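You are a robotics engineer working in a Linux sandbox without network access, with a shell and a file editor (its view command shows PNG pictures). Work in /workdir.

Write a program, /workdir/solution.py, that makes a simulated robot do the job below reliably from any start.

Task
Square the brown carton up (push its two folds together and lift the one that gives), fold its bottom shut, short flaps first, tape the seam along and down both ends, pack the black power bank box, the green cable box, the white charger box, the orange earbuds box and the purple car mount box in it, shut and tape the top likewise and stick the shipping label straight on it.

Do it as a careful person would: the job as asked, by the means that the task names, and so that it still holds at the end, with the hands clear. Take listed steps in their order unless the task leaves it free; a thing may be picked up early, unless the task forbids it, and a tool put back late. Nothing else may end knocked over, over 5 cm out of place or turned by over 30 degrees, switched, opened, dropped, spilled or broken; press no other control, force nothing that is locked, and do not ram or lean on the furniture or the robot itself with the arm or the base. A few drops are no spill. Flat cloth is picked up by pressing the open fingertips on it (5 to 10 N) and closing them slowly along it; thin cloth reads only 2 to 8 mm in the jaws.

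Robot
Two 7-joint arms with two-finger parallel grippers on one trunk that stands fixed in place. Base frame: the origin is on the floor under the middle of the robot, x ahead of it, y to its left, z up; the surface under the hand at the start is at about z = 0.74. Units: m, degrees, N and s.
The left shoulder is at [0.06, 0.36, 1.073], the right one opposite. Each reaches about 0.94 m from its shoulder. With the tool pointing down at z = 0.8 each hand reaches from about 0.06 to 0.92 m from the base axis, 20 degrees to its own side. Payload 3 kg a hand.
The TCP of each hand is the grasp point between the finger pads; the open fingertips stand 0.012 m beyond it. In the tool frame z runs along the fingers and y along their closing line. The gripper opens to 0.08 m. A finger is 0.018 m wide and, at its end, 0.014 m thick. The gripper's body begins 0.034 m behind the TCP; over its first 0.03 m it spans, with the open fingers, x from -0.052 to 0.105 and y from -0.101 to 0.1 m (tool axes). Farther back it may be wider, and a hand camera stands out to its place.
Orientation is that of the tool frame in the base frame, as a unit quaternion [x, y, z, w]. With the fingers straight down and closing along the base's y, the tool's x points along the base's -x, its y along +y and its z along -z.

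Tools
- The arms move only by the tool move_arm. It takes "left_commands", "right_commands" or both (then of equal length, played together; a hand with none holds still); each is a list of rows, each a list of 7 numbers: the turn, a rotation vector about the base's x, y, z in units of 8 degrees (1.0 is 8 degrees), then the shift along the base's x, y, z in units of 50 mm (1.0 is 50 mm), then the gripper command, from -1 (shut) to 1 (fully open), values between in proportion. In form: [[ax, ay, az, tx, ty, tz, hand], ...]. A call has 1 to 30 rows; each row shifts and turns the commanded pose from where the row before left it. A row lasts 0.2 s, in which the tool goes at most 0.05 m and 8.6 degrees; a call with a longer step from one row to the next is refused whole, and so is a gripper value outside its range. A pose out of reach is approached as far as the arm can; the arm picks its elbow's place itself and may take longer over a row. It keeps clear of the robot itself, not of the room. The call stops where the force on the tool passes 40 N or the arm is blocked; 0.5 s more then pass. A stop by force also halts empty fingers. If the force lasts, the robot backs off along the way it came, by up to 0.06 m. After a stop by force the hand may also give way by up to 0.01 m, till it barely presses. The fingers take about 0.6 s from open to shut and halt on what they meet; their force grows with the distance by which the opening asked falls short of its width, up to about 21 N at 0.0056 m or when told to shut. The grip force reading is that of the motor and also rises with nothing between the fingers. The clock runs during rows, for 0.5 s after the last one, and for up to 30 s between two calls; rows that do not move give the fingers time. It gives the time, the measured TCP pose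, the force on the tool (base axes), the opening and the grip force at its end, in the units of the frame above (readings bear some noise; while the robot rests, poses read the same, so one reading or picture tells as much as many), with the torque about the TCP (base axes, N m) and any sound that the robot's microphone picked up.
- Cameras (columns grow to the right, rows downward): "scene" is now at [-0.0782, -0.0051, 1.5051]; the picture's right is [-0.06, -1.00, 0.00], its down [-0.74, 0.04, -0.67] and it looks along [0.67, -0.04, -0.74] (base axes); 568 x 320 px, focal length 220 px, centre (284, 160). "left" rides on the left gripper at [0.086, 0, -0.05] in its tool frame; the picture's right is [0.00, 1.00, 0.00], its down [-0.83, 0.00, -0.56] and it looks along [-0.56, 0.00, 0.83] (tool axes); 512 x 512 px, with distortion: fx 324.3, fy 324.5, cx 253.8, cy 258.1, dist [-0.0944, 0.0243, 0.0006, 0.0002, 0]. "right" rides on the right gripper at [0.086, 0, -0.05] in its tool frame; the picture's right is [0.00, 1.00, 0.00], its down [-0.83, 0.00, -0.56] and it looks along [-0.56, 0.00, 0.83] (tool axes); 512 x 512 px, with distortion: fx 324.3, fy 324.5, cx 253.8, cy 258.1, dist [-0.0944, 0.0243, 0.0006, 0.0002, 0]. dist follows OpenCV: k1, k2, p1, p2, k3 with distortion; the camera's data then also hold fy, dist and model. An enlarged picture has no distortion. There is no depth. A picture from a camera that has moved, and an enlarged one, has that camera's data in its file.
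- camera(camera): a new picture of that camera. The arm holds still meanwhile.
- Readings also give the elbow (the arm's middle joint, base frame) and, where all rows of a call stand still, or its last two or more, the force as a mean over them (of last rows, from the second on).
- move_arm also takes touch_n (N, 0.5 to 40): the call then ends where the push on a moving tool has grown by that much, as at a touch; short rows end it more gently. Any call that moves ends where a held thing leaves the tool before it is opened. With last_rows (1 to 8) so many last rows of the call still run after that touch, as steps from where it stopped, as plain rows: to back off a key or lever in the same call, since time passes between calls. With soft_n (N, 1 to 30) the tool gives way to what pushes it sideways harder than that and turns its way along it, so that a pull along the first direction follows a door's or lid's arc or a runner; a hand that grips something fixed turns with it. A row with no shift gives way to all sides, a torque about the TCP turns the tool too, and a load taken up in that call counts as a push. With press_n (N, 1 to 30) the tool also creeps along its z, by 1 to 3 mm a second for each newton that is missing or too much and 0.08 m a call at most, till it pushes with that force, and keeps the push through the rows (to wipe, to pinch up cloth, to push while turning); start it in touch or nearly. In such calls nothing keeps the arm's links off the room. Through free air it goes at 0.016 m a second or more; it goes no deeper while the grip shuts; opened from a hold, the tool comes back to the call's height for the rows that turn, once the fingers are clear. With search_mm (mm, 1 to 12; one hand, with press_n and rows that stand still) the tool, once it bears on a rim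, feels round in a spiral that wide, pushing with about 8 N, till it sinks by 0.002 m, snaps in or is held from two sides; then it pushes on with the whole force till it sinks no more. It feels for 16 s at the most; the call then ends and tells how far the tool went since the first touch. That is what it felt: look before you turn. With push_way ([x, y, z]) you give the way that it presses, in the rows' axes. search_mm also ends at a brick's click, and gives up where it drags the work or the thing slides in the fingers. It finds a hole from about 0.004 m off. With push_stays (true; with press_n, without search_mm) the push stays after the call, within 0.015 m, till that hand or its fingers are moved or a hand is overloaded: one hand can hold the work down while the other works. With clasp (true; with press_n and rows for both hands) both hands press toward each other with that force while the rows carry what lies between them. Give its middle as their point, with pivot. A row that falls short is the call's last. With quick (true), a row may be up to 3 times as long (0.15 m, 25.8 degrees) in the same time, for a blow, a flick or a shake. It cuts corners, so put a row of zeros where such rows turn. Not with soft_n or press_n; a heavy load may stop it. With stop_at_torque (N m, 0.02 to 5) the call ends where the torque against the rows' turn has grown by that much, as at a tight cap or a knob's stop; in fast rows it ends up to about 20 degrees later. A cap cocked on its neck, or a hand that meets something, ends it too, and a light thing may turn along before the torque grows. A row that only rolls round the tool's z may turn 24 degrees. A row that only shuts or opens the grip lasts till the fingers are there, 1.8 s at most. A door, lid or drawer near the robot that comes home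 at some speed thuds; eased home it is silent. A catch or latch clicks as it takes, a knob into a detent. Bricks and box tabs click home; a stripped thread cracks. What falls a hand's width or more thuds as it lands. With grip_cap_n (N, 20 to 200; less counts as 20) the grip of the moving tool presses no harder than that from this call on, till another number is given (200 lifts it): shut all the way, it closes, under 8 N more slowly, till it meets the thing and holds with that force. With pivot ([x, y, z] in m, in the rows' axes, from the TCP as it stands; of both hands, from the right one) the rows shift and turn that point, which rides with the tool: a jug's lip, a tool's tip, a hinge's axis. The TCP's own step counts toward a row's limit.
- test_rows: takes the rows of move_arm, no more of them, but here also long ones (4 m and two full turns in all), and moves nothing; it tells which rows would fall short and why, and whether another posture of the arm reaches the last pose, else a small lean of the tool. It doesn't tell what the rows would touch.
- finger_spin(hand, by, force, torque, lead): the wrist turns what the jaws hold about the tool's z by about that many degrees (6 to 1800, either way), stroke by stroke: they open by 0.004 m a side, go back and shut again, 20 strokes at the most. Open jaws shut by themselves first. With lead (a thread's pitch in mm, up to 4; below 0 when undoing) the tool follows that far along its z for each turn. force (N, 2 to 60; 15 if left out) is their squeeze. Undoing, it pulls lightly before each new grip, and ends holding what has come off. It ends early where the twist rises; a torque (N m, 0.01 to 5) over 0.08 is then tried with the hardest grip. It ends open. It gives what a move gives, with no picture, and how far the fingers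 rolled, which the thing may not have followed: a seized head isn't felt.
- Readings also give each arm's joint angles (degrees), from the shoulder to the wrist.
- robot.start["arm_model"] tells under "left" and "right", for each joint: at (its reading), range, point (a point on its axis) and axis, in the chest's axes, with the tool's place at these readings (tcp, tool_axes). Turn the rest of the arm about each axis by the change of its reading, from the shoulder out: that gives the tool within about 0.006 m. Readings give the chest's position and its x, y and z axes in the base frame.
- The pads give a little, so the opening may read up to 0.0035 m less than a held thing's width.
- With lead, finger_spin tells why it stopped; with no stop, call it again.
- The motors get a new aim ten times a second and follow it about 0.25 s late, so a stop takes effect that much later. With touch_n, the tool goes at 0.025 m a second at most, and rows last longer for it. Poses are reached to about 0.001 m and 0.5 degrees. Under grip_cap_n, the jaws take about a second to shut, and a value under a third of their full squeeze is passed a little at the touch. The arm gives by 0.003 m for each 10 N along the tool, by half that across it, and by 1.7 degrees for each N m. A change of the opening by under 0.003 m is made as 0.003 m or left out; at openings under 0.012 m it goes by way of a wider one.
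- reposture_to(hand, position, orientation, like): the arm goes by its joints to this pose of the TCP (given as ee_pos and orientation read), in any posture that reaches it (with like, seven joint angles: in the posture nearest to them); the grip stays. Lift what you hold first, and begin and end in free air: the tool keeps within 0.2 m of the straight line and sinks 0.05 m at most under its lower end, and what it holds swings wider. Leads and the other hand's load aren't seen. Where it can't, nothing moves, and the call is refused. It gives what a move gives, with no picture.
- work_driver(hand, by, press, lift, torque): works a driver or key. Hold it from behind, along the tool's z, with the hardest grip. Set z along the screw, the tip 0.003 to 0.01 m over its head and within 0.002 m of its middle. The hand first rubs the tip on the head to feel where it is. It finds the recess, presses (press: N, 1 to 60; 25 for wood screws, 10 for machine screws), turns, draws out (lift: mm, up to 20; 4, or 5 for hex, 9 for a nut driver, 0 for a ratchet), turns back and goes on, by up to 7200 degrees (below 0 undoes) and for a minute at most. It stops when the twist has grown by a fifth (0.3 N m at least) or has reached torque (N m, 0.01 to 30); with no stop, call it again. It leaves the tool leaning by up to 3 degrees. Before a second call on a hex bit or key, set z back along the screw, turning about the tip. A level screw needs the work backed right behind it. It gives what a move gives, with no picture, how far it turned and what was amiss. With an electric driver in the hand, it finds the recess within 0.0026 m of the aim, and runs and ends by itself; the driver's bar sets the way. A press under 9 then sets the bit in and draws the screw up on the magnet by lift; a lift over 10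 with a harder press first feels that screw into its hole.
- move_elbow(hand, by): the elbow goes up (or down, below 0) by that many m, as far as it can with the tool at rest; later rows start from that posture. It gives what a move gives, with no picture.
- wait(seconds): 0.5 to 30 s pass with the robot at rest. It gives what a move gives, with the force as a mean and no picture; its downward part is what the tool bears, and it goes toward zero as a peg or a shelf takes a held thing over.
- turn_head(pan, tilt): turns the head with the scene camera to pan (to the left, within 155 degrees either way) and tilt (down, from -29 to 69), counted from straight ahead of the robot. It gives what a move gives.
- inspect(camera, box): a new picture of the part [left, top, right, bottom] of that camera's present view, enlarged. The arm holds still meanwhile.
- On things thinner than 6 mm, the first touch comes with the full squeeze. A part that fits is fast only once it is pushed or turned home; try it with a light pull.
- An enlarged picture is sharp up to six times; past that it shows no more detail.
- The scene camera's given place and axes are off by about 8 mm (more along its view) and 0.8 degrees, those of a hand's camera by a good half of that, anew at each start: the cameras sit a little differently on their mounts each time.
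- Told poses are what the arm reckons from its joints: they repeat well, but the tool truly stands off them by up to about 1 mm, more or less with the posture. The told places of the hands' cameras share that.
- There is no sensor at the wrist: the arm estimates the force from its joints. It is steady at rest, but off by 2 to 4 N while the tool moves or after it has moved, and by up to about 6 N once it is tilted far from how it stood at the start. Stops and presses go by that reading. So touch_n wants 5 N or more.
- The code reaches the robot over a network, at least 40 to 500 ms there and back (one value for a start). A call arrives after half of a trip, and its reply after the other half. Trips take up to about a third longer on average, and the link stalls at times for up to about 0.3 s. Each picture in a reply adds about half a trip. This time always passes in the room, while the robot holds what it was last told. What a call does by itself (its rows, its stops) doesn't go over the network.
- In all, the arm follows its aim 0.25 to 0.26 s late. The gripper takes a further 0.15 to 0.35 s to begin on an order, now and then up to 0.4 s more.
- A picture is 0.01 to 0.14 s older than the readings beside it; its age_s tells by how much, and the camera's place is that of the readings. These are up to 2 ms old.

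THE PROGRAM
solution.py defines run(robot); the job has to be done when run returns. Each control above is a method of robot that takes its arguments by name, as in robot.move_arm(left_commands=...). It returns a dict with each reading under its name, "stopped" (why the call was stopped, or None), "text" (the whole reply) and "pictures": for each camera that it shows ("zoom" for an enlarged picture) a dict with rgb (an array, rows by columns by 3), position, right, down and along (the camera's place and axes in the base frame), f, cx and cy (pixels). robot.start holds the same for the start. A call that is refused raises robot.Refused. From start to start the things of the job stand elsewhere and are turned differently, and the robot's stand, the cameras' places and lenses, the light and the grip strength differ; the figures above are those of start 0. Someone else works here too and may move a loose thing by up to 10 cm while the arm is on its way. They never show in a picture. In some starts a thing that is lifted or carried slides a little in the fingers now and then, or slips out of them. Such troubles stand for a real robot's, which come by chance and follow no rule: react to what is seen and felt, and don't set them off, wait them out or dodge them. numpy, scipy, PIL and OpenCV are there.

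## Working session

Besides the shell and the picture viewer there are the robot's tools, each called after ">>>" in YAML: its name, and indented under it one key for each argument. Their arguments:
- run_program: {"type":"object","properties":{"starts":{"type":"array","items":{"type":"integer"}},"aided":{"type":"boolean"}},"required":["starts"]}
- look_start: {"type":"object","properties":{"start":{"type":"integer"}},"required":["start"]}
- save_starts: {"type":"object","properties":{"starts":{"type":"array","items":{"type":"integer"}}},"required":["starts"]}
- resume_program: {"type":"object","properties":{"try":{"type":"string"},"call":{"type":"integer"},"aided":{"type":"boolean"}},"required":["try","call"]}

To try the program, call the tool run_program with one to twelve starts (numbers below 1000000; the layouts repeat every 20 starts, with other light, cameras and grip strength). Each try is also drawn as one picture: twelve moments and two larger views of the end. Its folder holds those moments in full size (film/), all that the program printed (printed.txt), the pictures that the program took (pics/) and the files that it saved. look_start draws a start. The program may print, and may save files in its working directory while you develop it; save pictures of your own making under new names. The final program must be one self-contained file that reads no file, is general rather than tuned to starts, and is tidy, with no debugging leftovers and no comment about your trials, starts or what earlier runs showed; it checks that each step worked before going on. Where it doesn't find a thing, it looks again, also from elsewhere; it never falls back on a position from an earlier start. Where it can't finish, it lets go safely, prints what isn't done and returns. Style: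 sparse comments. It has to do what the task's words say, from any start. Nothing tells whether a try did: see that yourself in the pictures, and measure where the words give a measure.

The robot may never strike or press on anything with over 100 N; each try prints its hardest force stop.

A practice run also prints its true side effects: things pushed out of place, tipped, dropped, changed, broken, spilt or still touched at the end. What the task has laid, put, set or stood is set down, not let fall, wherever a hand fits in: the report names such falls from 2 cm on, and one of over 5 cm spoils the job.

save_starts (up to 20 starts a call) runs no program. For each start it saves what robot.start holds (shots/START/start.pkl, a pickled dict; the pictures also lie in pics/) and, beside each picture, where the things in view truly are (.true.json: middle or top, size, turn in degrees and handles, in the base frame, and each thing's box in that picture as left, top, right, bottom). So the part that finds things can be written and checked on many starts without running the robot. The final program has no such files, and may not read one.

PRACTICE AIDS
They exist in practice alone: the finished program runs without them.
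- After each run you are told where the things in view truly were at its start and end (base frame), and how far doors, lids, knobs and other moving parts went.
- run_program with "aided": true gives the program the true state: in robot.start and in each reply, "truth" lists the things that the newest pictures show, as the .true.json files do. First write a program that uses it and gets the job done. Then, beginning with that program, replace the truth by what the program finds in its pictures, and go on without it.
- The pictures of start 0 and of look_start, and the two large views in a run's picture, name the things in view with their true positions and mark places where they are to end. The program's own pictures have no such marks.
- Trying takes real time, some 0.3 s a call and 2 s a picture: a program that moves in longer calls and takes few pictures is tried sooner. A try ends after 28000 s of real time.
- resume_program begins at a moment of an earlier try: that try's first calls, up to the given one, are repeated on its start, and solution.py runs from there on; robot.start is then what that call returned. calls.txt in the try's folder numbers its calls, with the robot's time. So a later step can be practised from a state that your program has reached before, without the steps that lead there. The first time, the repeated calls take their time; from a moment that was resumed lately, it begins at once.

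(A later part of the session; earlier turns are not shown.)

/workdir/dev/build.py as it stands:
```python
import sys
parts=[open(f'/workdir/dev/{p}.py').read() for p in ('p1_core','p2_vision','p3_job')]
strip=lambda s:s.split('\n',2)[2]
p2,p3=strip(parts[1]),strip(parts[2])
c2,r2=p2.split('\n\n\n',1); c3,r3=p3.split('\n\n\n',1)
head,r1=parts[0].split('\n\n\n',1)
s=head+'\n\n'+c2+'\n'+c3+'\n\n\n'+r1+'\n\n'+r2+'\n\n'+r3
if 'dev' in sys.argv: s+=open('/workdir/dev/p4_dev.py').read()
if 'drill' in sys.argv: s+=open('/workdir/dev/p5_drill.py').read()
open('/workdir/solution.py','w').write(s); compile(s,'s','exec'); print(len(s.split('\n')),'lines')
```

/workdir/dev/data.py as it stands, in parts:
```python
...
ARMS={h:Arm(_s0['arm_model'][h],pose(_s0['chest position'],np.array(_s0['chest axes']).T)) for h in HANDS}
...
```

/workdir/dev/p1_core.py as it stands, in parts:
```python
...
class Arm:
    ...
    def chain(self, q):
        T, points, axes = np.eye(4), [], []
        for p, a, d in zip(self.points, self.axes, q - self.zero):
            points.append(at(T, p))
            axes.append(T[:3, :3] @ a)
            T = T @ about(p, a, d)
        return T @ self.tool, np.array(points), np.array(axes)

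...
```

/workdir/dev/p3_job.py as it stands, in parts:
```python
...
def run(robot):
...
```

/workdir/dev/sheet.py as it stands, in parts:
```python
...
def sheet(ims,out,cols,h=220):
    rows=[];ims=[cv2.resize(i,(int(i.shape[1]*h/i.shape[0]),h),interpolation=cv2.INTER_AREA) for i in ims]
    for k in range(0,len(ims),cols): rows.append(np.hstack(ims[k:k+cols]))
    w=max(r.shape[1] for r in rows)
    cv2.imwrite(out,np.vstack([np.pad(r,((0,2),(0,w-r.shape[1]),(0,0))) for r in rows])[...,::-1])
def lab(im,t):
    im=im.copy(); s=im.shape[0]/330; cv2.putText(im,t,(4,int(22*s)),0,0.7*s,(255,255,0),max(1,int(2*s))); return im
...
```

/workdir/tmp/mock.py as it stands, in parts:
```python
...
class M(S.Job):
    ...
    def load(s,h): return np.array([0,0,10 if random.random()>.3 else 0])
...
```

```bash
cd /workdir; cat dev/data.py dev/sheet.py; cat dev/lg; ls runs/094_start140 | head -30; W=200 dev/lg 094_start140 190 245 | cut -c1-190
```

```text
import sys,pickle,glob,os,time; sys.path.insert(0,'/workdir/dev')
from p2_vision import *
from sheet import sheet,lab
np.set_printoptions(precision=4,suppress=True,linewidth=200)
RUNS=sorted(d for d in glob.glob('/workdir/runs/0[89]*_start*')+glob.glob('/workdir/runs/1*_start*') if len(glob.glob(d+'/rec_*survey.pkl'))>=8)
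def recs(run,tag): return [dict(pickle.load(open(f,'rb')),file=f) for f in sorted(glob.glob(f'{run}/rec_*_{tag}.pkl'))]
def fix_of(run):
    f=run+'/fix.pkl'
    if not os.path.exists(f): pickle.dump(calibrate([View(p['cam'],p) for r in recs(run,'survey') for p in r['pics']]),open(f,'wb'))
    return pickle.load(open(f,'rb'))
_s0=pickle.load(open('/workdir/shots/0/start.pkl','rb'))
ARMS={h:Arm(_s0['arm_model'][h],pose(_s0['chest position'],np.array(_s0['chest axes']).T)) for h in HANDS}
def views_of(r,fix):
    scr=[s for h in HANDS for s in arm_model(ARMS[h],r['joints'][h],r['tcp'][h],r['gap'][h])]
    return [View(p['cam'],p,fix[p['cam']],scr) for p in r['pics']]
def draw(v,solids,col=(0,255,0),im=None,up=2,screens=()):
    im=cv2.resize(v.rgb,None,fx=up,fy=up,interpolation=cv2.INTER_CUBIC) if im is None else im
    e=pieces_of(solids); ok=~hidden(v.origin,e.mean(1),solids+v.screens+list(screens)); px=v.pixels(e[ok])
    for a,b in px[v.shows(px,-50).all(1)]:
        a,b=a+.15*(b-a),b+.15*(a-b)
        cv2.line(im,tuple((((a+.5)*up-.5)*16).astype(int)),tuple((((b+.5)*up-.5)*16).astype(int)),col,1,cv2.LINE_AA,4)
    return im
def err(A,B):
    D=inv(B)@A; return np.r_[D[:2,3]*1000,yaw_of(D)].round(1)
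def show(log): return np.clip(np.exp(np.nan_to_num(log))-12,0,255).astype(np.uint8)
def survey_of(run):
    fix=fix_of(run); R=recs(run,'survey'); t={}
    for r in R: t.update(r['truth'])
    return [v for r in R for v in views_of(r,fix)],t
def tag(run): return run[-11:].split('/')[-1].replace('_start','.')
def true_carton(r):
    seen,old=r['truth'],r['guess']; z=old[2,3]; flaps=[np.nan]*4; K=None; shear=np.nan
    if 'brown carton inside' in seen:
        t=seen['brown carton inside']; K=flat(*t['top'][:2],z,(t['yaw']+90)%180-90)
    elif 'brown carton' in seen:
        t=seen['brown carton']; F=flat(*t['centre'][:2],z,(t['yaw']+90)%180-90); K=F@pose([0,-0.076*np.sign((inv(old)@F)[1,3]),0])
    if K is None: return None,flaps
    for n,f in seen.items():
        if n.endswith('flap'):
            c=at(inv(K),f.get('centre',f.get('top')))
            if ('bottom' in n)==(z>0.88): flaps[(0 if c[1]>0 else 1) if 'back' in n or 'front' in n else (2 if c[0]<0 else 3)]=f['now']
    return K,flaps
import sys,pickle,glob,cv2,numpy as np
def sheet(ims,out,cols,h=220):
    rows=[];ims=[cv2.resize(i,(int(i.shape[1]*h/i.shape[0]),h),interpolation=cv2.INTER_AREA) for i in ims]
    for k in range(0,len(ims),cols): rows.append(np.hstack(ims[k:k+cols]))
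    w=max(r.shape[1] for r in rows)
    cv2.imwrite(out,np.vstack([np.pad(r,((0,2),(0,w-r.shape[1]),(0,0))) for r in rows])[...,::-1])
def lab(im,t):
    im=im.copy(); s=im.shape[0]/330; cv2.putText(im,t,(4,int(22*s)),0,0.7*s,(255,255,0),max(1,int(2*s))); return im
if __name__=='__main__':
    ims=[]
    for f in sys.argv[4:]:
        r=pickle.load(open(f,'rb'))
        for p in r['pics']: ims.append(lab(p['rgb'],f"{r['stage']} {r['tag']} {p['cam'][0]}"))
    sheet(ims,sys.argv[1],int(sys.argv[2]),int(sys.argv[3]))
#!/bin/bash
# lg run firstcall lastcall [grep]
awk -v a=$2 -v b=$3 '/^#[0-9]+/{n=substr($1,2)+0} n>=a&&n<=b' /workdir/runs/$1/log.txt | grep -E "${4:-.}" | cut -c1-${W:-200}
calls.txt
ck_1274.pkl
ck_1295.pkl
ck_1327.pkl
ck_1354.pkl
ck_21.pkl
ck_58.pkl
ck_886.pkl
ck_89.pkl
ck_913.pkl
ck_958.pkl
film
film.png
log.txt
pics
printed.txt
rec_001_tour.pkl
rec_003_survey.pkl
rec_004_survey.pkl
rec_005_survey.pkl
rec_007_tour.pkl
rec_010_tour.pkl
rec_013_tour.pkl
rec_016_tour.pkl
rec_019_tour.pkl
rec_022_see.pkl
rec_029_see.pkl
rec_045_see_tube.pkl
rec_055_see_carton.pkl
rec_067_see_carton.pkl
#190 t408 seize:959 | r [0.569,-0.345,0.773] e[1,1,3] 1d F[0.6,0.1,7.7] g22.9 N40.6 
#191 t410 lift_gun:1210 | r [0.568,-0.346,0.849] e[0,0,-1] 0d F[-0.5,-0.9,-4.5] g22.0 
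#192 t414 carry:1159 | r [0.6,-0.326,0.898] e[0,1,0] 0d F[-2.6,-0.7,-7.0] g22.0 N40.9 q[-32,21,27,122,31,53,10] 
   !! DRILL drop stand 0.4
#193 t416 slip:1855 | r [0.6,-0.326,0.898] e[0,0,0] 0d F[1.9,0.8,5.9] g49.9 
#194 t418 slip:1856 | r [0.601,-0.326,0.898] e[1,0,0] 0d F[2.3,0.3,5.4] g0.0 
   !! take_gun Stuck('drill') 
===== start_over  #194 00:15:17
#195 t420 feel:277 | r [0.604,-0.343,0.922] e[0,0,-1] 1d F[0.1,1.4,6.7] g0.0 
#196 t424 park:260 | r [0.42,-0.38,1.13] e[0,0,0] 0d F[2.5,-0.9,7.9] g0.0 q[-29,-39,22,144,14,73,-16] 
#197 repose right [-12, -37, 8, 144, 5, 72, -8] [-13, -36, 8, 144, 5, 72, -8] None
#198 t428 park:260 | r [0.42,-0.38,1.129] e[0,0,-1] 0d F[0.2,-0.6,1.1] g0.0 q[-13,-36,8,144,5,72,-8] 
   carton [0.502,-0.019] -9.6 flaps [93,93,88,89] looks 3 err [-3,0] 0.4 true [90,90,90,90] 
===== take_gun  #201 00:15:39
#202 t432 park:260 | r [0.421,-0.38,1.13] e[1,0,0] 0d F[-0.4,0.7,-0.1] g0.0 q[-13,-36,8,144,5,72,-8] 
#203 t435 seize:952 | r [0.567,-0.347,0.849] e[-1,-1,1] 0d F[2.3,0.2,1.8] g54.8 q[-11,19,14,129,-24,43,12] 
   saw tape [0.565,-0.35] -24 s0.60 err [-1,-1] -0.6 t176 !! moved 0.042 178
   gun [0.565, -0.35, 0.768] -24 roll 180 0.6 ([0.566, -0.349, 0.767], [[0.487, -0.297, 0.761]], 176)
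#207 t442 seize:952 | r [0.53,-0.317,0.843] e[0,1,0] 0d F[-1.6,-0.7,-2.5] g54.8 q[-10,13,14,144,-15,23,41] 
   saw tape [0.564,-0.349] -23 s0.66 err [-2,0] -0.2 t176 
   gun [0.564, -0.349, 0.768] -23 roll 180 0.66 ([0.566, -0.349, 0.767], [[0.487, -0.297, 0.761]], 176)
#211 t447 seize:955 | r [0.529,-0.317,0.815] e[0,0,0] 0d F[-1.6,-0.3,0.0] g54.8 
   extra {'stopped': "stopped in row 2 (right hand): the force on the tool changed by as much as was asked; the commanded pose now lies on the row's line, as far along as t"}
#212 t448 feel:277 | r [0.53,-0.317,0.806] e[0,-1,41] 0d F[-1.0,1.5,0.6] g54.8 q[-6,18,9,143,-21,18,46] 
#213 t450 seize:963 | r [0.529,-0.316,0.842] e[0,1,-1] 0d F[-1.4,-0.5,-0.6] g54.8 
#214 t453 seize:952 | r [0.528,-0.316,0.843] e[-1,1,0] 0d F[-0.5,0.3,-0.1] g44.9 q[-8,12,13,144,-16,22,42] 
   saw tape [0.568,-0.348] -25 s0.64 err [-1,0] 0.1 t176 
   gun [0.568, -0.348, 0.767] -25 roll 180 0.64 ([0.569, -0.348, 0.767], [[0.491, -0.293, 0.761]], 176)
#218 t457 seize:955 | r [0.535,-0.313,0.813] e[0,1,0] 0d F[0.1,-0.5,1.7] g44.9 
   extra {'stopped': "stopped in row 2 (right hand): the force on the tool changed by as much as was asked; the commanded pose now lies on the row's line, as far along as t"}
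#219 t459 feel:277 | r [0.534,-0.314,0.806] e[0,0,42] 0d F[0.7,-0.2,2.4] g44.9 q[-5,19,8,142,-21,17,48] 
#220 t460 seize:963 | r [0.535,-0.314,0.84] e[0,0,-1] 0d F[-0.2,0.2,-1.9] g44.9 
#221 t463 seize:952 | r [0.535,-0.314,0.84] e[0,0,-1] 0d F[-0.5,0.1,2.0] g38.7 q[-8,13,12,143,-15,22,43] 
   saw tape [0.566,-0.347] -26 s0.63 err [-3,0] 0.1 t176 
   gun [0.566, -0.347, 0.769] -26 roll 180 0.63 ([0.569, -0.347, 0.767], [[0.493, -0.291, 0.761]], 176)
#225 t468 seize:955 | r [0.534,-0.312,0.817] e[0,0,1] 1d F[0.3,-1.1,-2.5] g38.7 
   extra {'stopped': "stopped in row 3 (right hand): the force on the tool changed by as much as was asked; the commanded pose now lies on the row's line, as far along as t"}
#226 t470 feel:277 | r [0.533,-0.312,0.806] e[0,0,40] 0d F[1.2,0.5,0.0] g38.7 q[-5,19,9,142,-19,18,47] 
#227 t471 seize:963 | r [0.533,-0.313,0.844] e[0,-1,0] 0d F[1.3,-2.3,-3.0] g38.7 
#228 t474 seize:952 | r [0.533,-0.313,0.844] e[-1,-1,0] 0d F[0.1,-1.5,-2.8] g38.7 q[-7,13,12,143,-14,23,44] 
   saw tape [0.568,-0.346] -28 s0.65 err [-2,0] -0.6 t176 
   gun [0.568, -0.346, 0.769] -28 roll 180 0.65 ([0.57, -0.346, 0.767], [[0.495, -0.288, 0.761]], 176)
#232 t479 seize:955 | r [0.536,-0.311,0.815] e[1,0,-1] 0d F[0.5,-0.1,1.2] g38.7 
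   extra {'stopped': "stopped in row 3 (right hand): the force on the tool changed by as much as was asked; the commanded pose now lies on the row's line, as far along as t"}
#233 t480 feel:277 | r [0.537,-0.311,0.806] e[1,0,40] 1d F[0.3,1.5,3.1] g38.7 q[-3,19,7,141,-21,19,51] 
#234 t482 seize:963 | r [0.535,-0.31,0.842] e[0,0,-1] 0d F[-0.4,0.5,-0.3] g38.7 
#235 t485 seize:952 | r [0.535,-0.31,0.843] e[-1,1,0] 0d F[0.9,0.4,1.9] g38.7 q[-6,13,11,143,-15,23,46] 
   saw tape [0.568,-0.346] -28 s0.63 err [-2,0] -0.7 t176 
   gun [0.568, -0.346, 0.769] -28 roll 180 0.63 ([0.57, -0.346, 0.767], [[0.495, -0.288, 0.761]], 176)
#239 t489 seize:955 | r [0.536,-0.311,0.815] e[0,0,-1] 0d F[-1.6,0.6,-1.9] g38.7 
   extra {'stopped': 'stopped in row 2 (right hand): the force on the tool passed its limit at 40 N (the readings are from after the stop); the commanded pose is now the me'}
#240 t491 feel:277 | r [0.537,-0.31,0.806] e[1,0,40] 0d F[-0.2,0.8,0.5] g38.7 q[-4,19,8,141,-18,19,49] 
#241 t492 seize:963 | r [0.535,-0.311,0.843] e[-1,-1,-1] 0d F[1.3,-0.3,-0.9] g38.7 
   !! take_gun Stuck('the hand does not get round the tape gun') 
===== start_over  #241 00:17:45
#242 t494 feel:277 | r [0.534,-0.31,0.872] e[0,-1,-1] 0d F[0.7,2.2,-4.0] g38.7 
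#243 t497 park:260 | r [0.42,-0.38,1.13] e[0,0,0] 0d F[1.2,1.3,-1.5] g38.7 q[-3,-36,0,144,0,72,-3] 
#244 t499 park:260 | r [0.42,-0.381,1.13] e[0,-1,0] 0d F[-1.2,0.0,0.4] g38.7 q[-3,-36,0,144,0,72,-4] 
   carton [0.51,-0.025] -8.9 flaps [93,93,80,90] looks 3 err [-3,0] 0.1 true [90,89,90,90] 
===== step_back  #247 00:18:00
```

```bash
cd /workdir/tmp; cat > d94.py <<'E'
import sys; sys.path.insert(0,'/workdir/dev')
from data import *
def at_call(run,lo,hi,tag='*'):
    out=[]
    for f in sorted(glob.glob(f'/workdir/runs/{run}/rec_*_{tag}.pkl'),key=lambda f:int(f.split('rec_')[1].split('_')[0])):
        n=int(f.split('rec_')[1].split('_')[0])
        if lo<=n<=hi: out.append(dict(pickle.load(open(f,'rb')),n=n))
    return out
def pics(run,lo,hi,cams='lrs'):
    return [lab(p['rgb'],f"{run[-3:]} {r['n']} {p['cam'][0]}") for r in at_call(run,lo,hi) for p in r['pics'] if p['cam'][0] in cams]
if __name__=='__main__':
    ims=[]
    for a in sys.argv[4:]:
        s,lo,hi,*c=a.split(':'); ims+=pics(s if '_' in s else '094_start'+s,int(lo),int(hi),*c)
    print(len(ims)); sheet(ims,sys.argv[1],int(sys.argv[2]),int(sys.argv[3]))
E
python3 d94.py a.png 4 380 140:203:210 140:214:216
```

```text
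9
```

View /workdir/tmp/a.png

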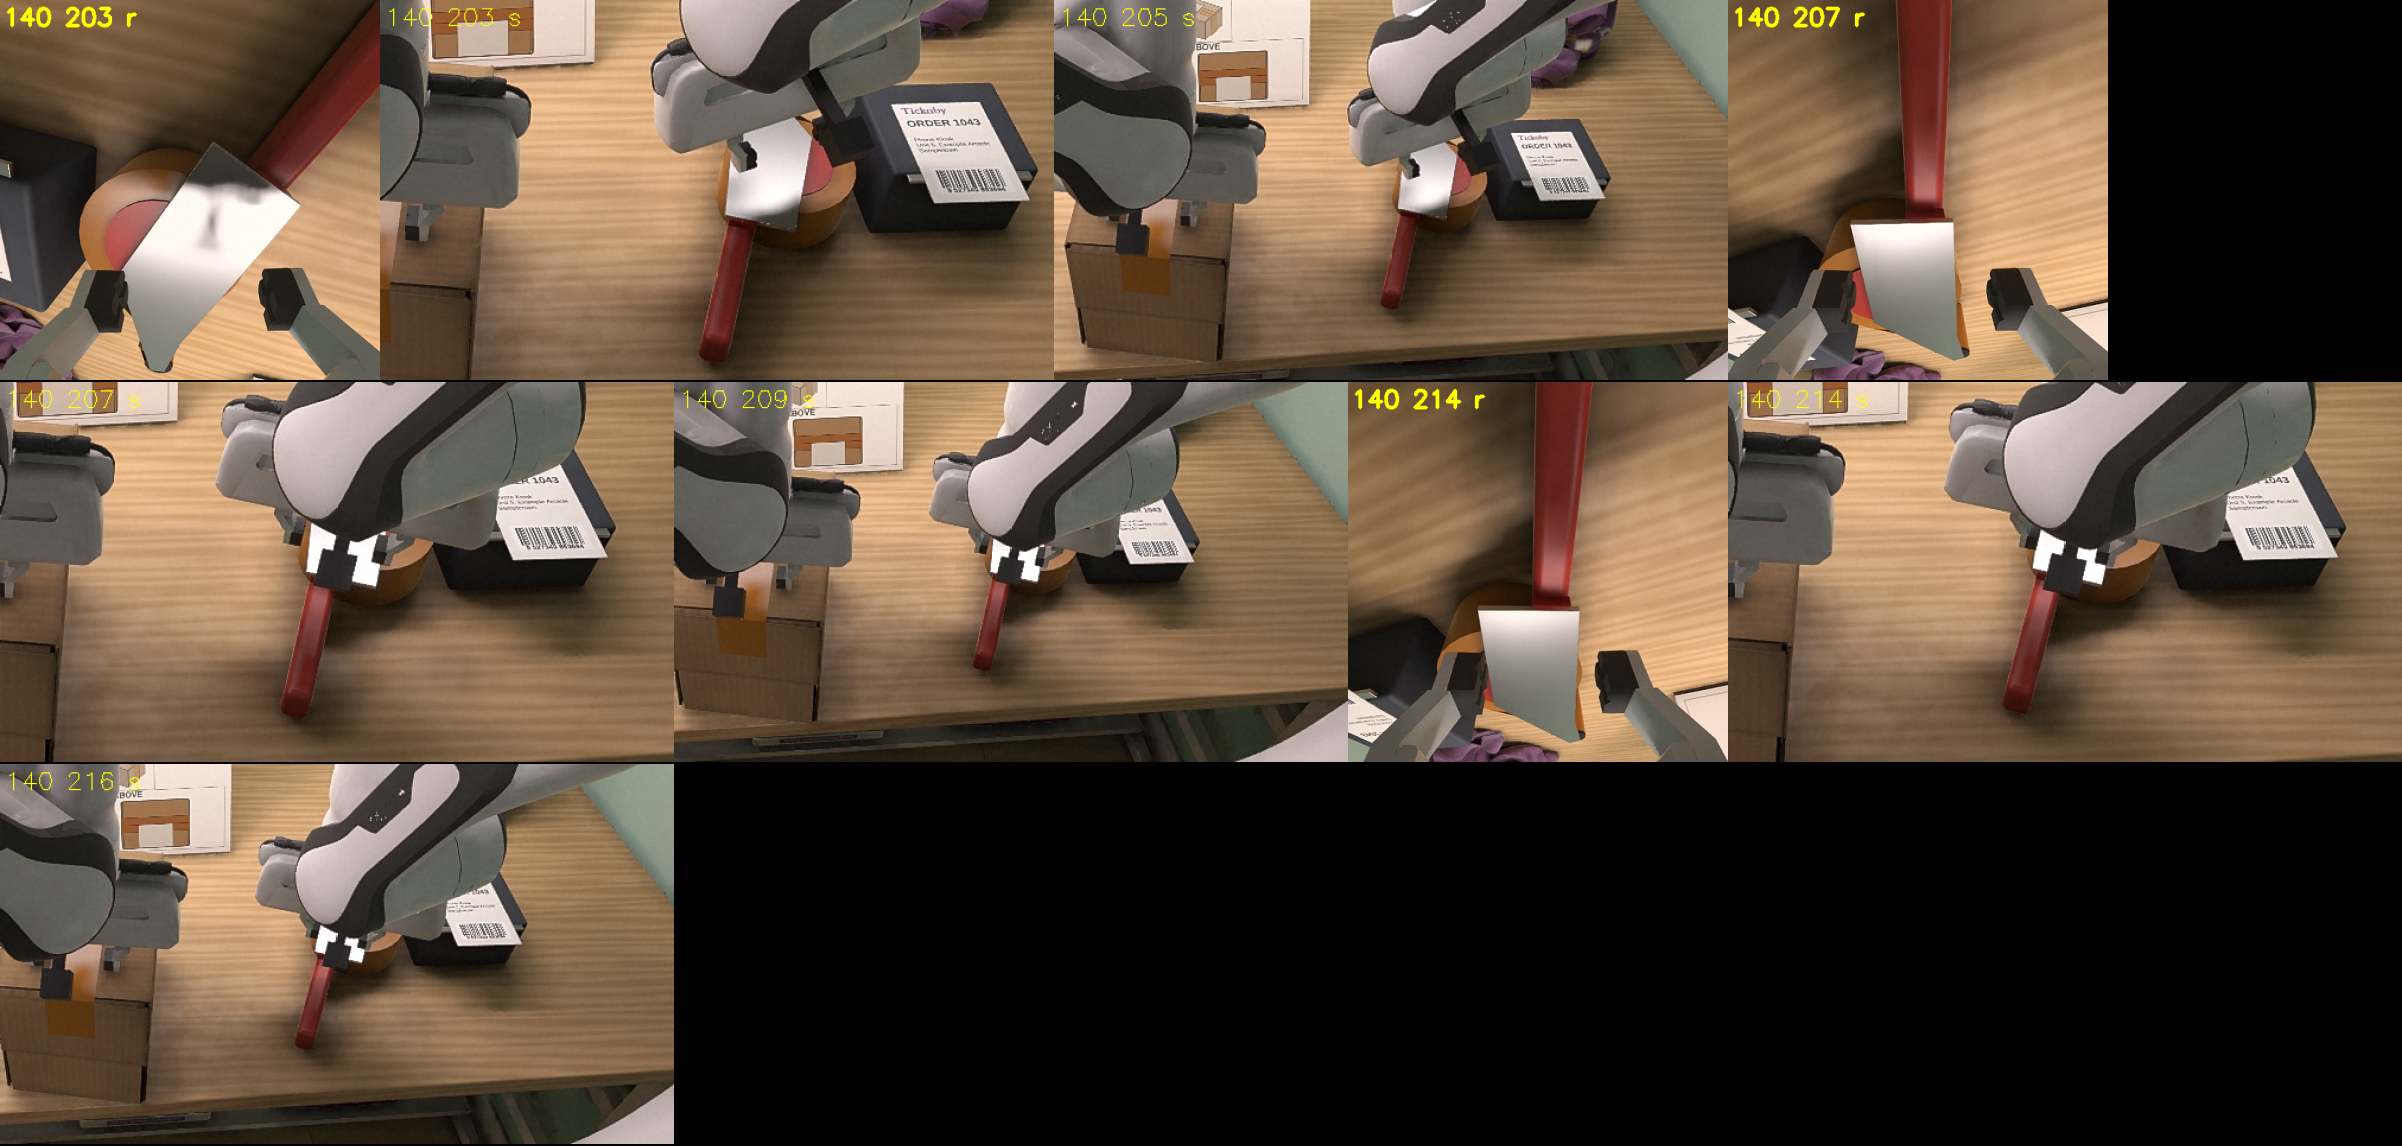

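```bash
cd /workdir; python3 dev/build.py; W=170 dev/lg 094_start148 122 143 | sed 's/  */ /g'; echo; W=220 dev/lg 094_start149 22 46 | sed 's/  */ /g'; echo; grep -n -B6 -A3 "forearm" runs/094_start147/log.txt | cut -c1-200 | head -30
```

```text
1624 lines
#122 t251 lift_gun:1210 | r [0.561,-0.355,0.849] e[-1,0,-1] 0d F[0.1,-0.6,-4.7] g22.1 
#123 t257 carry:1159 | r [0.641,-0.307,0.965] e[0,0,-1] 0d F[-1.2,0.4,-2.4] g22.1 N23.4 q[-36,12,34,134,109,43,24] 
 held [-41.5, -16.5, 4.3] -14.9 true [-41.4, -17.0, 1.7] -15.0
#126 t261 carry:1159 | r [0.773,-0.196,0.982] e[0,1,0] 0d F[-1.4,-0.7,2.1] g22.1 N23.2 q[-31,49,37,97,93,67,80] 
 held [-40.9, -16.5, 3.2] -15.1 true [-41.6, -16.7, 0.9] -14.8
===== tape_far_end #128 00:11:15
#129 t264 tape_far_end:1294 | r [0.799,-0.058,0.964] e[0,0,0] 0d F[2.1,0.2,0.3] g22.1 N22.9 q[-17,59,40,84,97,57,77] 
#130 t266 tape_far_end:1297 | r [0.785,-0.058,0.965] e[2,-2,1] 1d F[5.1,0.5,-1.1] g22.1 
 mark [0.1138, -0.058, 90.0, 45.0, 2.0, 0.0] M-0.31 tw0.0 
#131 t267 tape_far_end:1297 | r [0.786,-0.058,0.965] e[2,-3,1] 1d F[5.1,-0.1,-0.9] g22.1 
 mark [0.1138, -0.058, 90.0, 45.0, 3.0, 0.0] M-0.29 tw0.0 
#132 t269 tape_far_end:1297 | r [0.786,-0.058,0.965] e[2,-3,1] 1d F[5.5,-0.1,-1.2] g22.4 
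 mark [0.1138, -0.058, 90.0, 45.0, 4.0, 0.0] M-0.37 tw1.0 
#133 t270 tape_far_end:1297 | r [0.786,-0.058,0.965] e[2,-3,1] 1d F[5.2,-0.5,-1.5] g22.4 
 mark [0.1138, -0.058, 90.0, 45.0, 5.0, 0.0] M-0.41 tw1.0 
#134 t272 tape_far_end:1297 | r [0.786,-0.059,0.965] e[2,-3,1] 1d F[5.3,-0.9,-1.2] g22.8 
 mark [0.1138, -0.058, 90.0, 45.0, 6.0, 0.0] M-0.43 tw2.3 
#135 t273 tape_far_end:1302 | r [0.785,-0.058,0.982] e[2,-3,0] 1d F[4.9,-0.5,-1.3] g23.8 rip
 mark [0.1138, -0.04, 90.0, 45.0, 7.5, 0.0] M-0.5 tw5.5 rip 
#136 t276 tape_far_end:1305 | r [0.774,-0.054,1.038] e[0,0,1] 0d F[-0.4,0.8,-1.5] g23.1 rip
 mark [0.1138, 0.0025, 90.0, 40.0, 10.0, 0.0] M0.04 tw3.2 rip 
#137 t281 tape_far_end:1306 | r [0.722,-0.045,1.095] e[0,-1,0] 0d F[-1.7,0.8,-0.8] g22.1 
 mark [0.1068, 0.0025, 0.0, 25.0, 0.0, 0.014] M0.13 tw0.0 
 held [-47.2, -16.5, 5.0] -11.2 true [-43.9, -16.5, 2.3] -14.7
#140 t284 tape_far_end:1310 | r [0.725,-0.046,1.084] e[0,1,0] 0d F[0.0,-0.7,2.3] g22.1 
 mark [0.1068, 0.0025, 0.0, 25.0, 0.0, -0.002] M0.31 tw0.0 
#141 t285 tape_far_end:1311 | r [0.707,-0.042,1.086] e[0,1,1] 1d F[1.7,-1.3,7.7] g22.1 
 mark [0.0888, 0.0025, 0.0, 25.0, -2.0, -0.001] M0.78 tw0.0 
#142 t289 tape_far_end:1311 | r [0.641,-0.029,1.093] e[0,1,2] 1d F[2.7,-2.0,9.2] g22.1 
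 mark [0.03, 0.0025, 0.0, 22.0, -3.5, 0.0] M0.83 tw0.0 
#143 t290 tape_far_end:1312 | r [0.641,-0.029,1.107] e[0,1,0] 0d F[0.0,-1.1,1.2] g21.8 
 mark [0.036, 0.0025, 0.0, 20.0, 0.0, 0.012] M0.42 tw0.0 
 !! tape_far_end Stuck('no tape comes off on the flaps') 
===== start_over #143 00:12:14

#22 t63 centre_blank:990 | l [0.569,0.216,0.862] e[0,0,0] 0d F[1.5,1.4,1.1] g40.0 q[23,17,-7,132,4,32,-98] | r [0.482,-0.008,0.865] e[0,0,0] 0d F[1.1,2.2,2.0] g40.0 q[49,19,-9,127,6,34,-33] tube 2.0 
 saw flat [0.554,0.175] -21 s0.51 err [1,0] -0.2 t0 
#26 t67 centre_blank:995 | l [0.57,0.217,0.774] e[0,0,0] 0d F[-0.4,0.1,-1.3] g40.0 q[22,29,-6,130,8,22,-102] | r [0.484,-0.007,0.777] e[0,0,0] 0d F[0.0,-1.8,-1.5] g40.0 q[47,31,-6,125,8,24,-35] tube 2.0 
#27 t69 centre_blank:996 | l [0.57,0.217,0.762] e[0,0,3] 0d F[-3.2,2.0,7.7] g40.0 | r [0.484,-0.006,0.765] e[0,0,3] 0d F[-2.6,-2.4,6.0] g40.0 tube 2.0 
#28 t72 centre_blank:997 | l [0.512,0.229,0.762] e[2,0,3] 0d F[1.3,0.7,7.4] g40.0 | r [0.51,-0.01,0.765] e[0,1,3] 0d F[-1.3,-1.2,6.9] g40.0 tube 2.0 
#29 t73 centre_blank:998 | l [0.51,0.229,0.862] e[0,0,0] 0d F[0.2,-1.3,0.3] g40.0 q[32,9,-15,144,5,27,-77] | r [0.509,-0.01,0.864] e[-1,1,0] 0d F[-0.2,-0.8,-0.4] g40.0 q[41,21,-3,123,2,35,-53] tube 2.0 
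 saw flat [0.511,0.184] -0 s0.53 err [0,0] -0.4 t0 
#33 t78 open_blank:1018 | l [0.502,0.312,0.766] e[0,0,0] 0d F[0.2,0.1,-0.4] g40.0 q[20,24,-10,145,19,13,-98] | r [0.5,-0.09,0.768] e[0,0,1] 0d F[-1.1,0.9,0.8] g40.0 q[40,29,-7,130,-4,24,-52] tube 2.0 
#34 t80 open_blank:1019 | l [0.502,0.305,0.754] e[0,2,0] 0d F[-0.3,8.6,2.0] g40.0 | r [0.5,-0.082,0.755] e[0,-2,0] 0d F[0.7,-8.2,0.1] g40.0 tube 2.0 
#35 t83 open_blank:1023 | l [0.502,0.296,0.803] e[0,0,0] 0d F[-0.2,1.7,0.1] g40.0 | r [0.5,-0.079,0.776] e[0,0,-1] 0d F[0.0,0.3,-1.4] g40.0 tube 2.0 
 !! open_blank Stuck('the fingers slid off the folds') 
#36 t85 feel:277 | l [0.502,0.317,0.802] e[0,0,0] 0d F[-0.4,1.4,0.4] g40.0 tube 2.0 
#37 t86 feel:277 | r [0.5,-0.098,0.776] e[0,1,0] 0d F[0.8,0.7,-0.3] g40.0 tube 2.0 
#38 t89 feel:277 | l [0.502,0.318,0.832] e[0,1,0] 0d F[-0.4,1.5,0.4] g40.0 tube 2.0 
#39 t91 feel:277 | r [0.5,-0.097,0.806] e[0,0,0] 0d F[0.2,-0.6,0.9] g40.0 tube 2.0 
#40 t96 park:260 | l [0.42,0.38,1.13] e[0,0,0] 0d F[-0.8,1.9,1.5] g40.0 q[4,-36,-6,144,-4,72,0] | r [0.421,-0.38,1.13] e[1,0,0] 0d F[-1.3,-0.3,0.0] g40.0 q[9,-36,-10,144,-6,72,3] tube 2.0 
#41 repose left [-12, -36, 8, 144, 5, 72, -8] [-12, -36, 8, 144, 5, 72, -8] None
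#42 repose right [-12, -36, 8, 144, 5, 72, -8] [-12, -36, 7, 144, 5, 72, -8] None
===== open_blank #42 00:05:25
#43 t104 centre_blank:990 | l [0.511,0.229,0.862] e[0,0,0] 0d F[-1.5,0.6,-0.4] g40.0 q[7,9,9,143,-3,27,-72] | r [0.51,-0.011,0.864] e[0,0,-1] 0d F[-0.2,-0.1,0.2] g40.0 q[14,24,24,123,-16,36,-41] tube 2.0 
 saw flat [0.511,0.189] -0 s0.53 err [0,0] -0.4 t0 

373-#382 t674 stow:1474 | l [0.538,0.006,0.978] e[1,0,1] 0d F[-2.1,0.4,0.1] g55.8 q[28,23,18,102,-30,75,-43] 
374-   carton [0.533,-0.011] -10.8 flaps [-34,-33,0,-1] looks 2 err [2,1] 0.2 true [-33,-34,0,0] 
375-#385 t677 stow:1482 | l [0.537,0.007,0.827] e[0,0,0] 1d F[0.7,-0.4,-0.3] g55.8 
376-#386 t679 stow:1483 | l [0.561,0.002,0.801] e[0,0,-1] 1d F[2.4,1.6,2.7] g55.8 
377-   extra {'hardest press of base, trunk or arm so far': '33 N'}
378-#387 t680 feel:277 | l [0.563,-0.001,0.789] e[2,-4,7] 1d F[0.1,1.6,0.9] g55.8 
379:   extra {'stopped': 'stopped in row 1 (left hand): the arm was blocked (forearm on something outside); the commanded pose is now the measured one', 'hardest press of base, trunk or arm so far': '
380-#388 t681 stow:1486 | l [0.562,-0.0,0.787] e[1,-3,5] 1d F[1.7,-1.5,0.3] g79.8 q[37,39,5,108,-59,45,-7] 
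381-   extra {'hardest press of base, trunk or arm so far': '33 N'}
382-#389 t690 feel:277 | l [0.562,0.0,0.985] e[0,0,0] 0d F[1.9,-0.1,1.7] g79.8 
```

```bash
cd /workdir; for d in runs/092_start* runs/093_start* runs/094_start*; do n=$(grep -c "hardest press" $d/log.txt); [ $n -gt 0 ] && { echo $d; grep -B1 -A1 -m1 "hardest press" $d/log.txt | cut -c1-160;  grep "hardest press" $d/log.txt | tail -1| cut -c1-160; }; done; W=200 dev/lg 094_start147 356 388 | sed 's/  */ /g'
```

```text
runs/094_start142
#513 t842 stow:1483 | l [0.56,0.041,0.802] e[1,0,1] 0d F[-0.2,-1.6,1.5] g55.9 
   extra {'stopped': "stopped in row 2 (left hand): the force on the tool changed by as much as was asked; the commanded pose now lies on the row's line, as far
#514 t843 feel:277 | l [0.562,0.036,0.789] e[2,-4,7] 1d F[-0.5,0.6,0.8] g55.9 q[25,37,14,113,-68,47,-3] 
   extra {'hardest press of base, trunk or arm so far': '34 N'}
runs/094_start147
#386 t679 stow:1483 | l [0.561,0.002,0.801] e[0,0,-1] 1d F[2.4,1.6,2.7] g55.8 
   extra {'hardest press of base, trunk or arm so far': '33 N'}
#387 t680 feel:277 | l [0.563,-0.001,0.789] e[2,-4,7] 1d F[0.1,1.6,0.9] g55.8 
   extra {'hardest press of base, trunk or arm so far': '33 N'}
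#356 t631 seize:952 | l [0.525,0.262,0.851] e[0,1,0] 0d F[-0.7,-2.0,0.6] g79.5 q[10,22,2,121,1,64,3] 
 saw black [0.529,0.286] -6 s1.54 err [1,1] -0.1 t0 !! moved 0.025 1
#360 t634 seize:955 | l [0.529,0.285,0.823] e[0,0,0] 0d F[-1.7,0.7,-1.1] g79.5 
#361 t636 feel:277 | l [0.529,0.285,0.773] e[0,0,0] 0d F[-1.9,-0.2,1.4] g79.5 
 still black [0.529,0.286] -6 s1.54 err [1,1] -0.1 t0 
#364 t639 seize:959 | l [0.529,0.285,0.773] e[0,0,0] 0d F[-2.0,0.4,1.0] g55.8 N20.5 
#365 t640 fetch:1468 | l [0.53,0.285,0.802] e[1,0,-1] 0d F[-0.5,-1.0,-1.9] g55.8 
#366 t645 fetch:1469 | l [0.575,0.2,0.998] e[0,-1,0] 0d F[-1.3,0.8,-4.6] g55.8 q[15,8,10,121,-31,63,-58] 
#367 t647 stow:1474 | l [0.536,0.004,0.978] e[-1,0,0] 1d F[0.7,1.3,0.4] g55.8 q[28,22,18,102,-30,74,-43] 
 carton [0.534,-0.013] -10.9 flaps [-34,-34,-1,0] looks 2 err [3,0] 0.1 true [-33,-34,0,0] 
#370 t650 stow:1482 | l [0.538,0.005,0.827] e[1,0,0] 0d F[1.1,0.7,3.1] g55.8 
 !! DRILL lose black
#371 t652 slip:1855 | l [0.538,0.005,0.827] e[1,1,0] 0d F[0.9,0.5,3.2] g63.9 
#372 t654 slip:1856 | l [0.538,0.005,0.827] e[1,1,0] 0d F[1.0,0.5,3.2] g0.0 
#373 t661 feel:277 | l [0.537,0.005,0.984] e[0,1,0] 0d F[0.3,0.6,1.2] g0.0 
#374 t663 after_mishap:1536 | l [0.537,0.005,0.978] e[0,0,0] 0d F[0.2,0.5,3.1] g49.5 q[28,23,18,101,-30,76,-43] 
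 carton [0.534,-0.011] -10.7 flaps [-34,-34,-1,-1] looks 2 err [3,1] 0.3 true [-33,-34,0,0] 
 inside black ([0.0, 0.019, 0.01], 180, 0)
===== regrip black power bank box #376 00:23:11
#377 t666 regrip:1507 | l [0.537,0.007,0.814] e[0,0,1] 0d F[0.5,-1.1,-2.0] g79.5 q[29,38,14,104,-37,61,-34] 
#378 t668 feel:277 | l [0.538,0.008,0.773] e[0,1,0] 0d F[-0.5,-1.1,1.1] g79.5 
#379 t670 regrip:1509 | l [0.538,0.008,0.773] e[0,1,0] 0d F[-0.8,-1.0,1.5] g55.8 
#380 t671 regrip:1510 | l [0.538,0.007,0.813] e[0,0,0] 0d F[-0.5,0.1,-1.5] g55.8 
#381 t673 after_mishap:1542 | l [0.538,0.008,0.978] e[0,1,0] 0d F[0.5,-0.7,-0.5] g55.8 q[28,22,18,102,-30,75,-43] 
#382 t674 stow:1474 | l [0.538,0.006,0.978] e[1,0,1] 0d F[-2.1,0.4,0.1] g55.8 q[28,23,18,102,-30,75,-43] 
 carton [0.533,-0.011] -10.8 flaps [-34,-33,0,-1] looks 2 err [2,1] 0.2 true [-33,-34,0,0] 
#385 t677 stow:1482 | l [0.537,0.007,0.827] e[0,0,0] 1d F[0.7,-0.4,-0.3] g55.8 
#386 t679 stow:1483 | l [0.561,0.002,0.801] e[0,0,-1] 1d F[2.4,1.6,2.7] g55.8 
 extra {'hardest press of base, trunk or arm so far': '33 N'}
#387 t680 feel:277 | l [0.563,-0.001,0.789] e[2,-4,7] 1d F[0.1,1.6,0.9] g55.8 
 extra {'stopped': 'stopped in row 1 (left hand): the arm was blocked (forearm on something outside); the commanded pose is now the measured one', 'hardest press of base, trunk or arm so far': '33 N
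#388 t681 stow:1486 | l [0.562,-0.0,0.787] e[1,-3,5] 1d F[1.7,-1.5,0.3] g79.8 q[37,39,5,108,-59,45,-7] 
 extra {'hardest press of base, trunk or arm so far': '33 N'}
```

```bash
cd /workdir; for d in runs/093_start1{20,21,25,28,32,33,34,37} runs/094_start1{40,42,47,48,49,50}; do echo $d $(awk '/===== pack black/{f=1} /===== pack green/{f=0} f' $d/log.txt | grep -E "feel:" | tail -2 | sed 's/.*| l//' | tr '\n' ' ' | cut -c1-140) $(awk '/===== pack black/{f=1} /===== pack green/{f=0} f' $d/log.txt | grep -E "carton" | head -1 | cut -c1-60); done; cd tmp; python3 - <<'E'
import sys; sys.path.insert(0,'/workdir/dev')
from data import *
for q in ([37,39,5,108,-59,45,-7],[25,37,14,113,-68,47,-3]):
    T,p,a=ARMS['left'].chain(np.array(q,float)); print(T[:3,3]); print(p[3:]); print(a[3:])
E
```

```text
runs/093_start120 [0.492,0.25,0.772] e[0,0,-1] 0d F[0.2,1.0,1.9] g80.0 [0.511,-0.008,0.783] e[1,-1,1] 0d F[1.7,0.0,0.7] g55.7 carton [0.484,-0.021] -10.6 flaps [-35,-34,0,0] looks 2 e
runs/093_start121 [0.421,0.266,0.773] e[0,0,0] 0d F[-0.1,-0.4,0.2] g80.0 [0.46,0.006,0.782] e[0,0,0] 0d F[-0.8,0.0,-0.5] g55.8 carton [0.433,-0.007] -11.2 flaps [-35,-34,0,0] looks 2 e
runs/093_start125 [0.437,0.256,0.773] e[1,0,0] 0d F[-0.6,0.8,0.7] g80.0 [0.461,-0.0,0.782] e[-1,1,1] 0d F[0.0,-0.3,1.2] g55.9 carton [0.433,-0.014] -10.4 flaps [-37,-35,1,-1] looks 2
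runs/093_start128 [0.475,0.264,0.772] e[0,0,-1] 0d F[-0.2,1.6,-0.3] g80.2 [0.511,0.006,0.783] e[0,1,1] 0d F[-0.2,0.7,-0.7] g55.9 carton [0.483,-0.009] -10.6 flaps [-36,-34,0,0] looks 2 e
runs/093_start132 [0.443,0.297,0.773] e[0,0,0] 0d F[-0.6,2.3,-0.9] g80.1 [0.459,0.014,0.781] e[0,0,0] 0d F[0.9,2.1,0.2] g55.9 carton [0.431,0.001] -11.4 flaps [-36,-35,0,0] looks 2 er
runs/093_start133 [0.384,0.249,0.773] e[0,-1,0] 0d F[-1.7,0.2,-1.2] g80.0 [0.412,-0.004,0.782] e[1,1,0] 0d F[1.8,-2.3,-0.6] g55.7 carton [0.384,-0.017] -11.7 flaps [-36,-34,0,0] looks 2 e
runs/093_start134 [0.477,0.399,0.773] e[0,1,0] 0d F[-0.9,1.5,0.5] g80.0 [0.507,0.082,0.782] e[0,0,1] 0d F[-1.6,-0.6,2.2] g55.8 carton [0.481,0.068] -10.6 flaps [-37,-34,0,0] looks 2 er
runs/093_start137 [0.396,0.257,0.773] e[0,0,0] 0d F[-2.9,0.8,0.9] g80.1 [0.411,0.002,0.783] e[0,0,1] 0d F[-1.8,-1.2,0.4] g55.9 carton [0.384,-0.012] -10.4 flaps [-37,-35,0,-1] looks 2
runs/094_start140 [0.491,0.273,0.772] e[0,-1,-1] 0d F[1.9,0.4,-0.9] g80.1 [0.515,-0.007,0.787] e[2,-2,5] 1d F[-0.9,1.1,-1.0] g55.9 carton [0.486,-0.018] -10.8 flaps [-39,-34,2,-1] looks 2
runs/094_start142 [0.535,0.351,0.773] e[0,0,0] 0d F[-0.1,-1.1,1.8] g80.0 [0.562,0.036,0.789] e[2,-4,7] 1d F[-0.5,0.6,0.8] g55.9 q[25,37,14,113,-68,47,-3] carton [0.534,0.027] -11.2 flaps [-38,-33,2,-1] looks 2 e
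runs/094_start147 [0.562,0.0,0.985] e[0,0,0] 0d F[1.9,-0.1,1.7] g79.8 [0.538,0.007,0.79] e[1,1,17] 0d F[1.5,1.0,-0.5] g79.8 q[33,40,10,103,-36,58,-35] carton [0.534,-0.013] -10.9 flaps [-34,-34,0,0] looks 2 e
runs/094_start148 [0.476,0.264,0.773] e[0,0,0] 0d F[1.1,0.2,0.8] g79.9 [0.509,0.006,0.784] e[1,0,3] 1d F[-1.2,3.3,1.6] g55.8 carton [0.482,-0.007] -10.9 flaps [-35,-35,-1,-1] looks 2
runs/094_start149 [0.485,0.394,0.773] e[0,0,0] 0d F[-1.1,0.3,1.6] g79.9 [0.516,0.08,0.785] e[1,-1,3] 0d F[0.5,-0.2,-0.3] g55.9 carton [0.49,0.067] -10.3 flaps [-40,-32,-1,1] looks 2 er
runs/094_start150 [0.43,0.315,0.776] e[1,0,3] 1d F[0.6,-0.7,11.1] g79.9 [0.463,-0.015,0.783] e[1,0,1] 0d F[-0.5,-1.6,0.2] g57.3 carton [0.435,-0.029] -10.5 flaps [-36,-34,0,0] looks 2 e
[ 0.5652 -0.0026  0.7888]
[[ 0.2656  0.1961  1.267 ]
 [ 0.4665  0.0021  0.9908]
 [ 0.4665  0.0021  0.9908]
 [ 0.5223 -0.0397  0.8711]]
[[ 0.6537  0.7548 -0.0548]
 [-0.3829  0.3924  0.8363]
 [ 0.8962 -0.0619  0.4393]
 [-0.4292 -0.3714  0.8233]]
[0.5671 0.0422 0.7886]
[[0.282  0.2345 1.2773]
 [0.473  0.0424 0.9929]
 [0.473  0.0424 0.9929]
 [0.5245 0.0035 0.8704]]
[[ 0.5853  0.7977 -0.1456]
 [-0.3393  0.404   0.8495]
 [ 0.9021 -0.1164  0.4156]
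 [-0.4265 -0.388   0.817 ]]
```

```bash
cd /workdir; for d in runs/092_start1{02,07,11,15,16} runs/093_start1* runs/094_start1{40,42,47,48,49,50}; do awk '/===== pack black/{f=1} /===== pack green/{f=0} f' $d/log.txt | awk -v d=${d: -3} '/stow:/ && /q\[/ && !h {h=$NF} /stow:/{s=1} s&&/feel:/&&!e{e=$6" "$7} END{print d,h,e}'; done | column -c 200
```

```text
bash: column: command not found
```

```bash
cd /workdir; for d in runs/092_start1{02,07,11,15,16} runs/093_start1* runs/094_start1{40,42,47,48,49,50}; do awk '/===== pack black/{f=1} /===== pack green/{f=0} f' $d/log.txt | awk -v d=${d: -3} '/stow:/ && /q\[/ && !h {h=$NF} /stow:/{s=1} s&&/feel:/&&!e{e=$6" "$7} END{print d,h,e}'; done
```

```text
102 q[15,20,29,108,-34,74,-43] [0.56,0.031,0.786] e[2,-2,4]
107 q[14,25,33,102,-36,78,-39] [0.56,0.002,0.786] e[1,-2,5]
111 q[13,24,34,104,-35,77,-40] [0.561,0.014,0.786] e[1,-1,4]
115 q[4,16,35,115,-35,70,-44] [0.563,0.086,0.785] e[2,0,3]
116 q[17,9,39,122,-25,73,-32] [0.409,-0.005,0.782] e[0,1,0]
104 q[12,25,32,102,-37,76,-44] [0.591,0.031,0.786] e[0,-3,4]
120 q[14,21,37,108,-34,77,-36] [0.511,-0.008,0.783] e[1,-1,1]
121 q[7,14,45,118,-31,74,-34] [0.46,0.006,0.782] e[0,0,0]
125 q[6,16,47,116,-32,76,-32] [0.461,-0.0,0.782] e[-1,1,1]
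126 q[16,24,26,102,-34,75,-44] [0.59,0.033,0.786] e[1,-2,4]
128 q[9,20,40,110,-34,76,-36] [0.511,0.006,0.783] e[0,1,1]
132 q[8,12,43,120,-30,73,-36] [0.459,0.014,0.781] e[0,0,0]
133 q[17,8,39,123,-25,73,-33] [0.412,-0.004,0.782] e[1,1,0]
134 q[-6,10,48,123,-32,69,-41] [0.507,0.082,0.782] e[0,0,1]
137 q[16,8,39,124,-25,72,-32] [0.411,0.002,0.783] e[0,0,1]
138 q[21,29,26,93,-35,80,-42] [0.59,-0.014,0.787] e[0,-4,5]
139 q[6,18,48,115,-33,77,-31] [0.461,-0.011,0.782] e[0,-1,0]
140 q[22,19,27,109,-30,75,-38] [0.515,-0.007,0.787] e[2,-2,5]
142 q[15,19,28,108,-33,73,-43] [0.562,0.036,0.789] e[2,-4,7]
147 q[28,22,18,102,-30,74,-43] [0.537,0.005,0.984] e[0,1,0]
148 q[25,16,23,112,-29,73,-40] [0.509,0.006,0.784] e[1,0,3]
149 q[8,9,33,122,-30,68,-43] [0.516,0.08,0.785] e[1,-1,3]
150 q[30,14,23,114,-26,74,-36] [0.463,-0.015,0.783] e[1,0,1]
```

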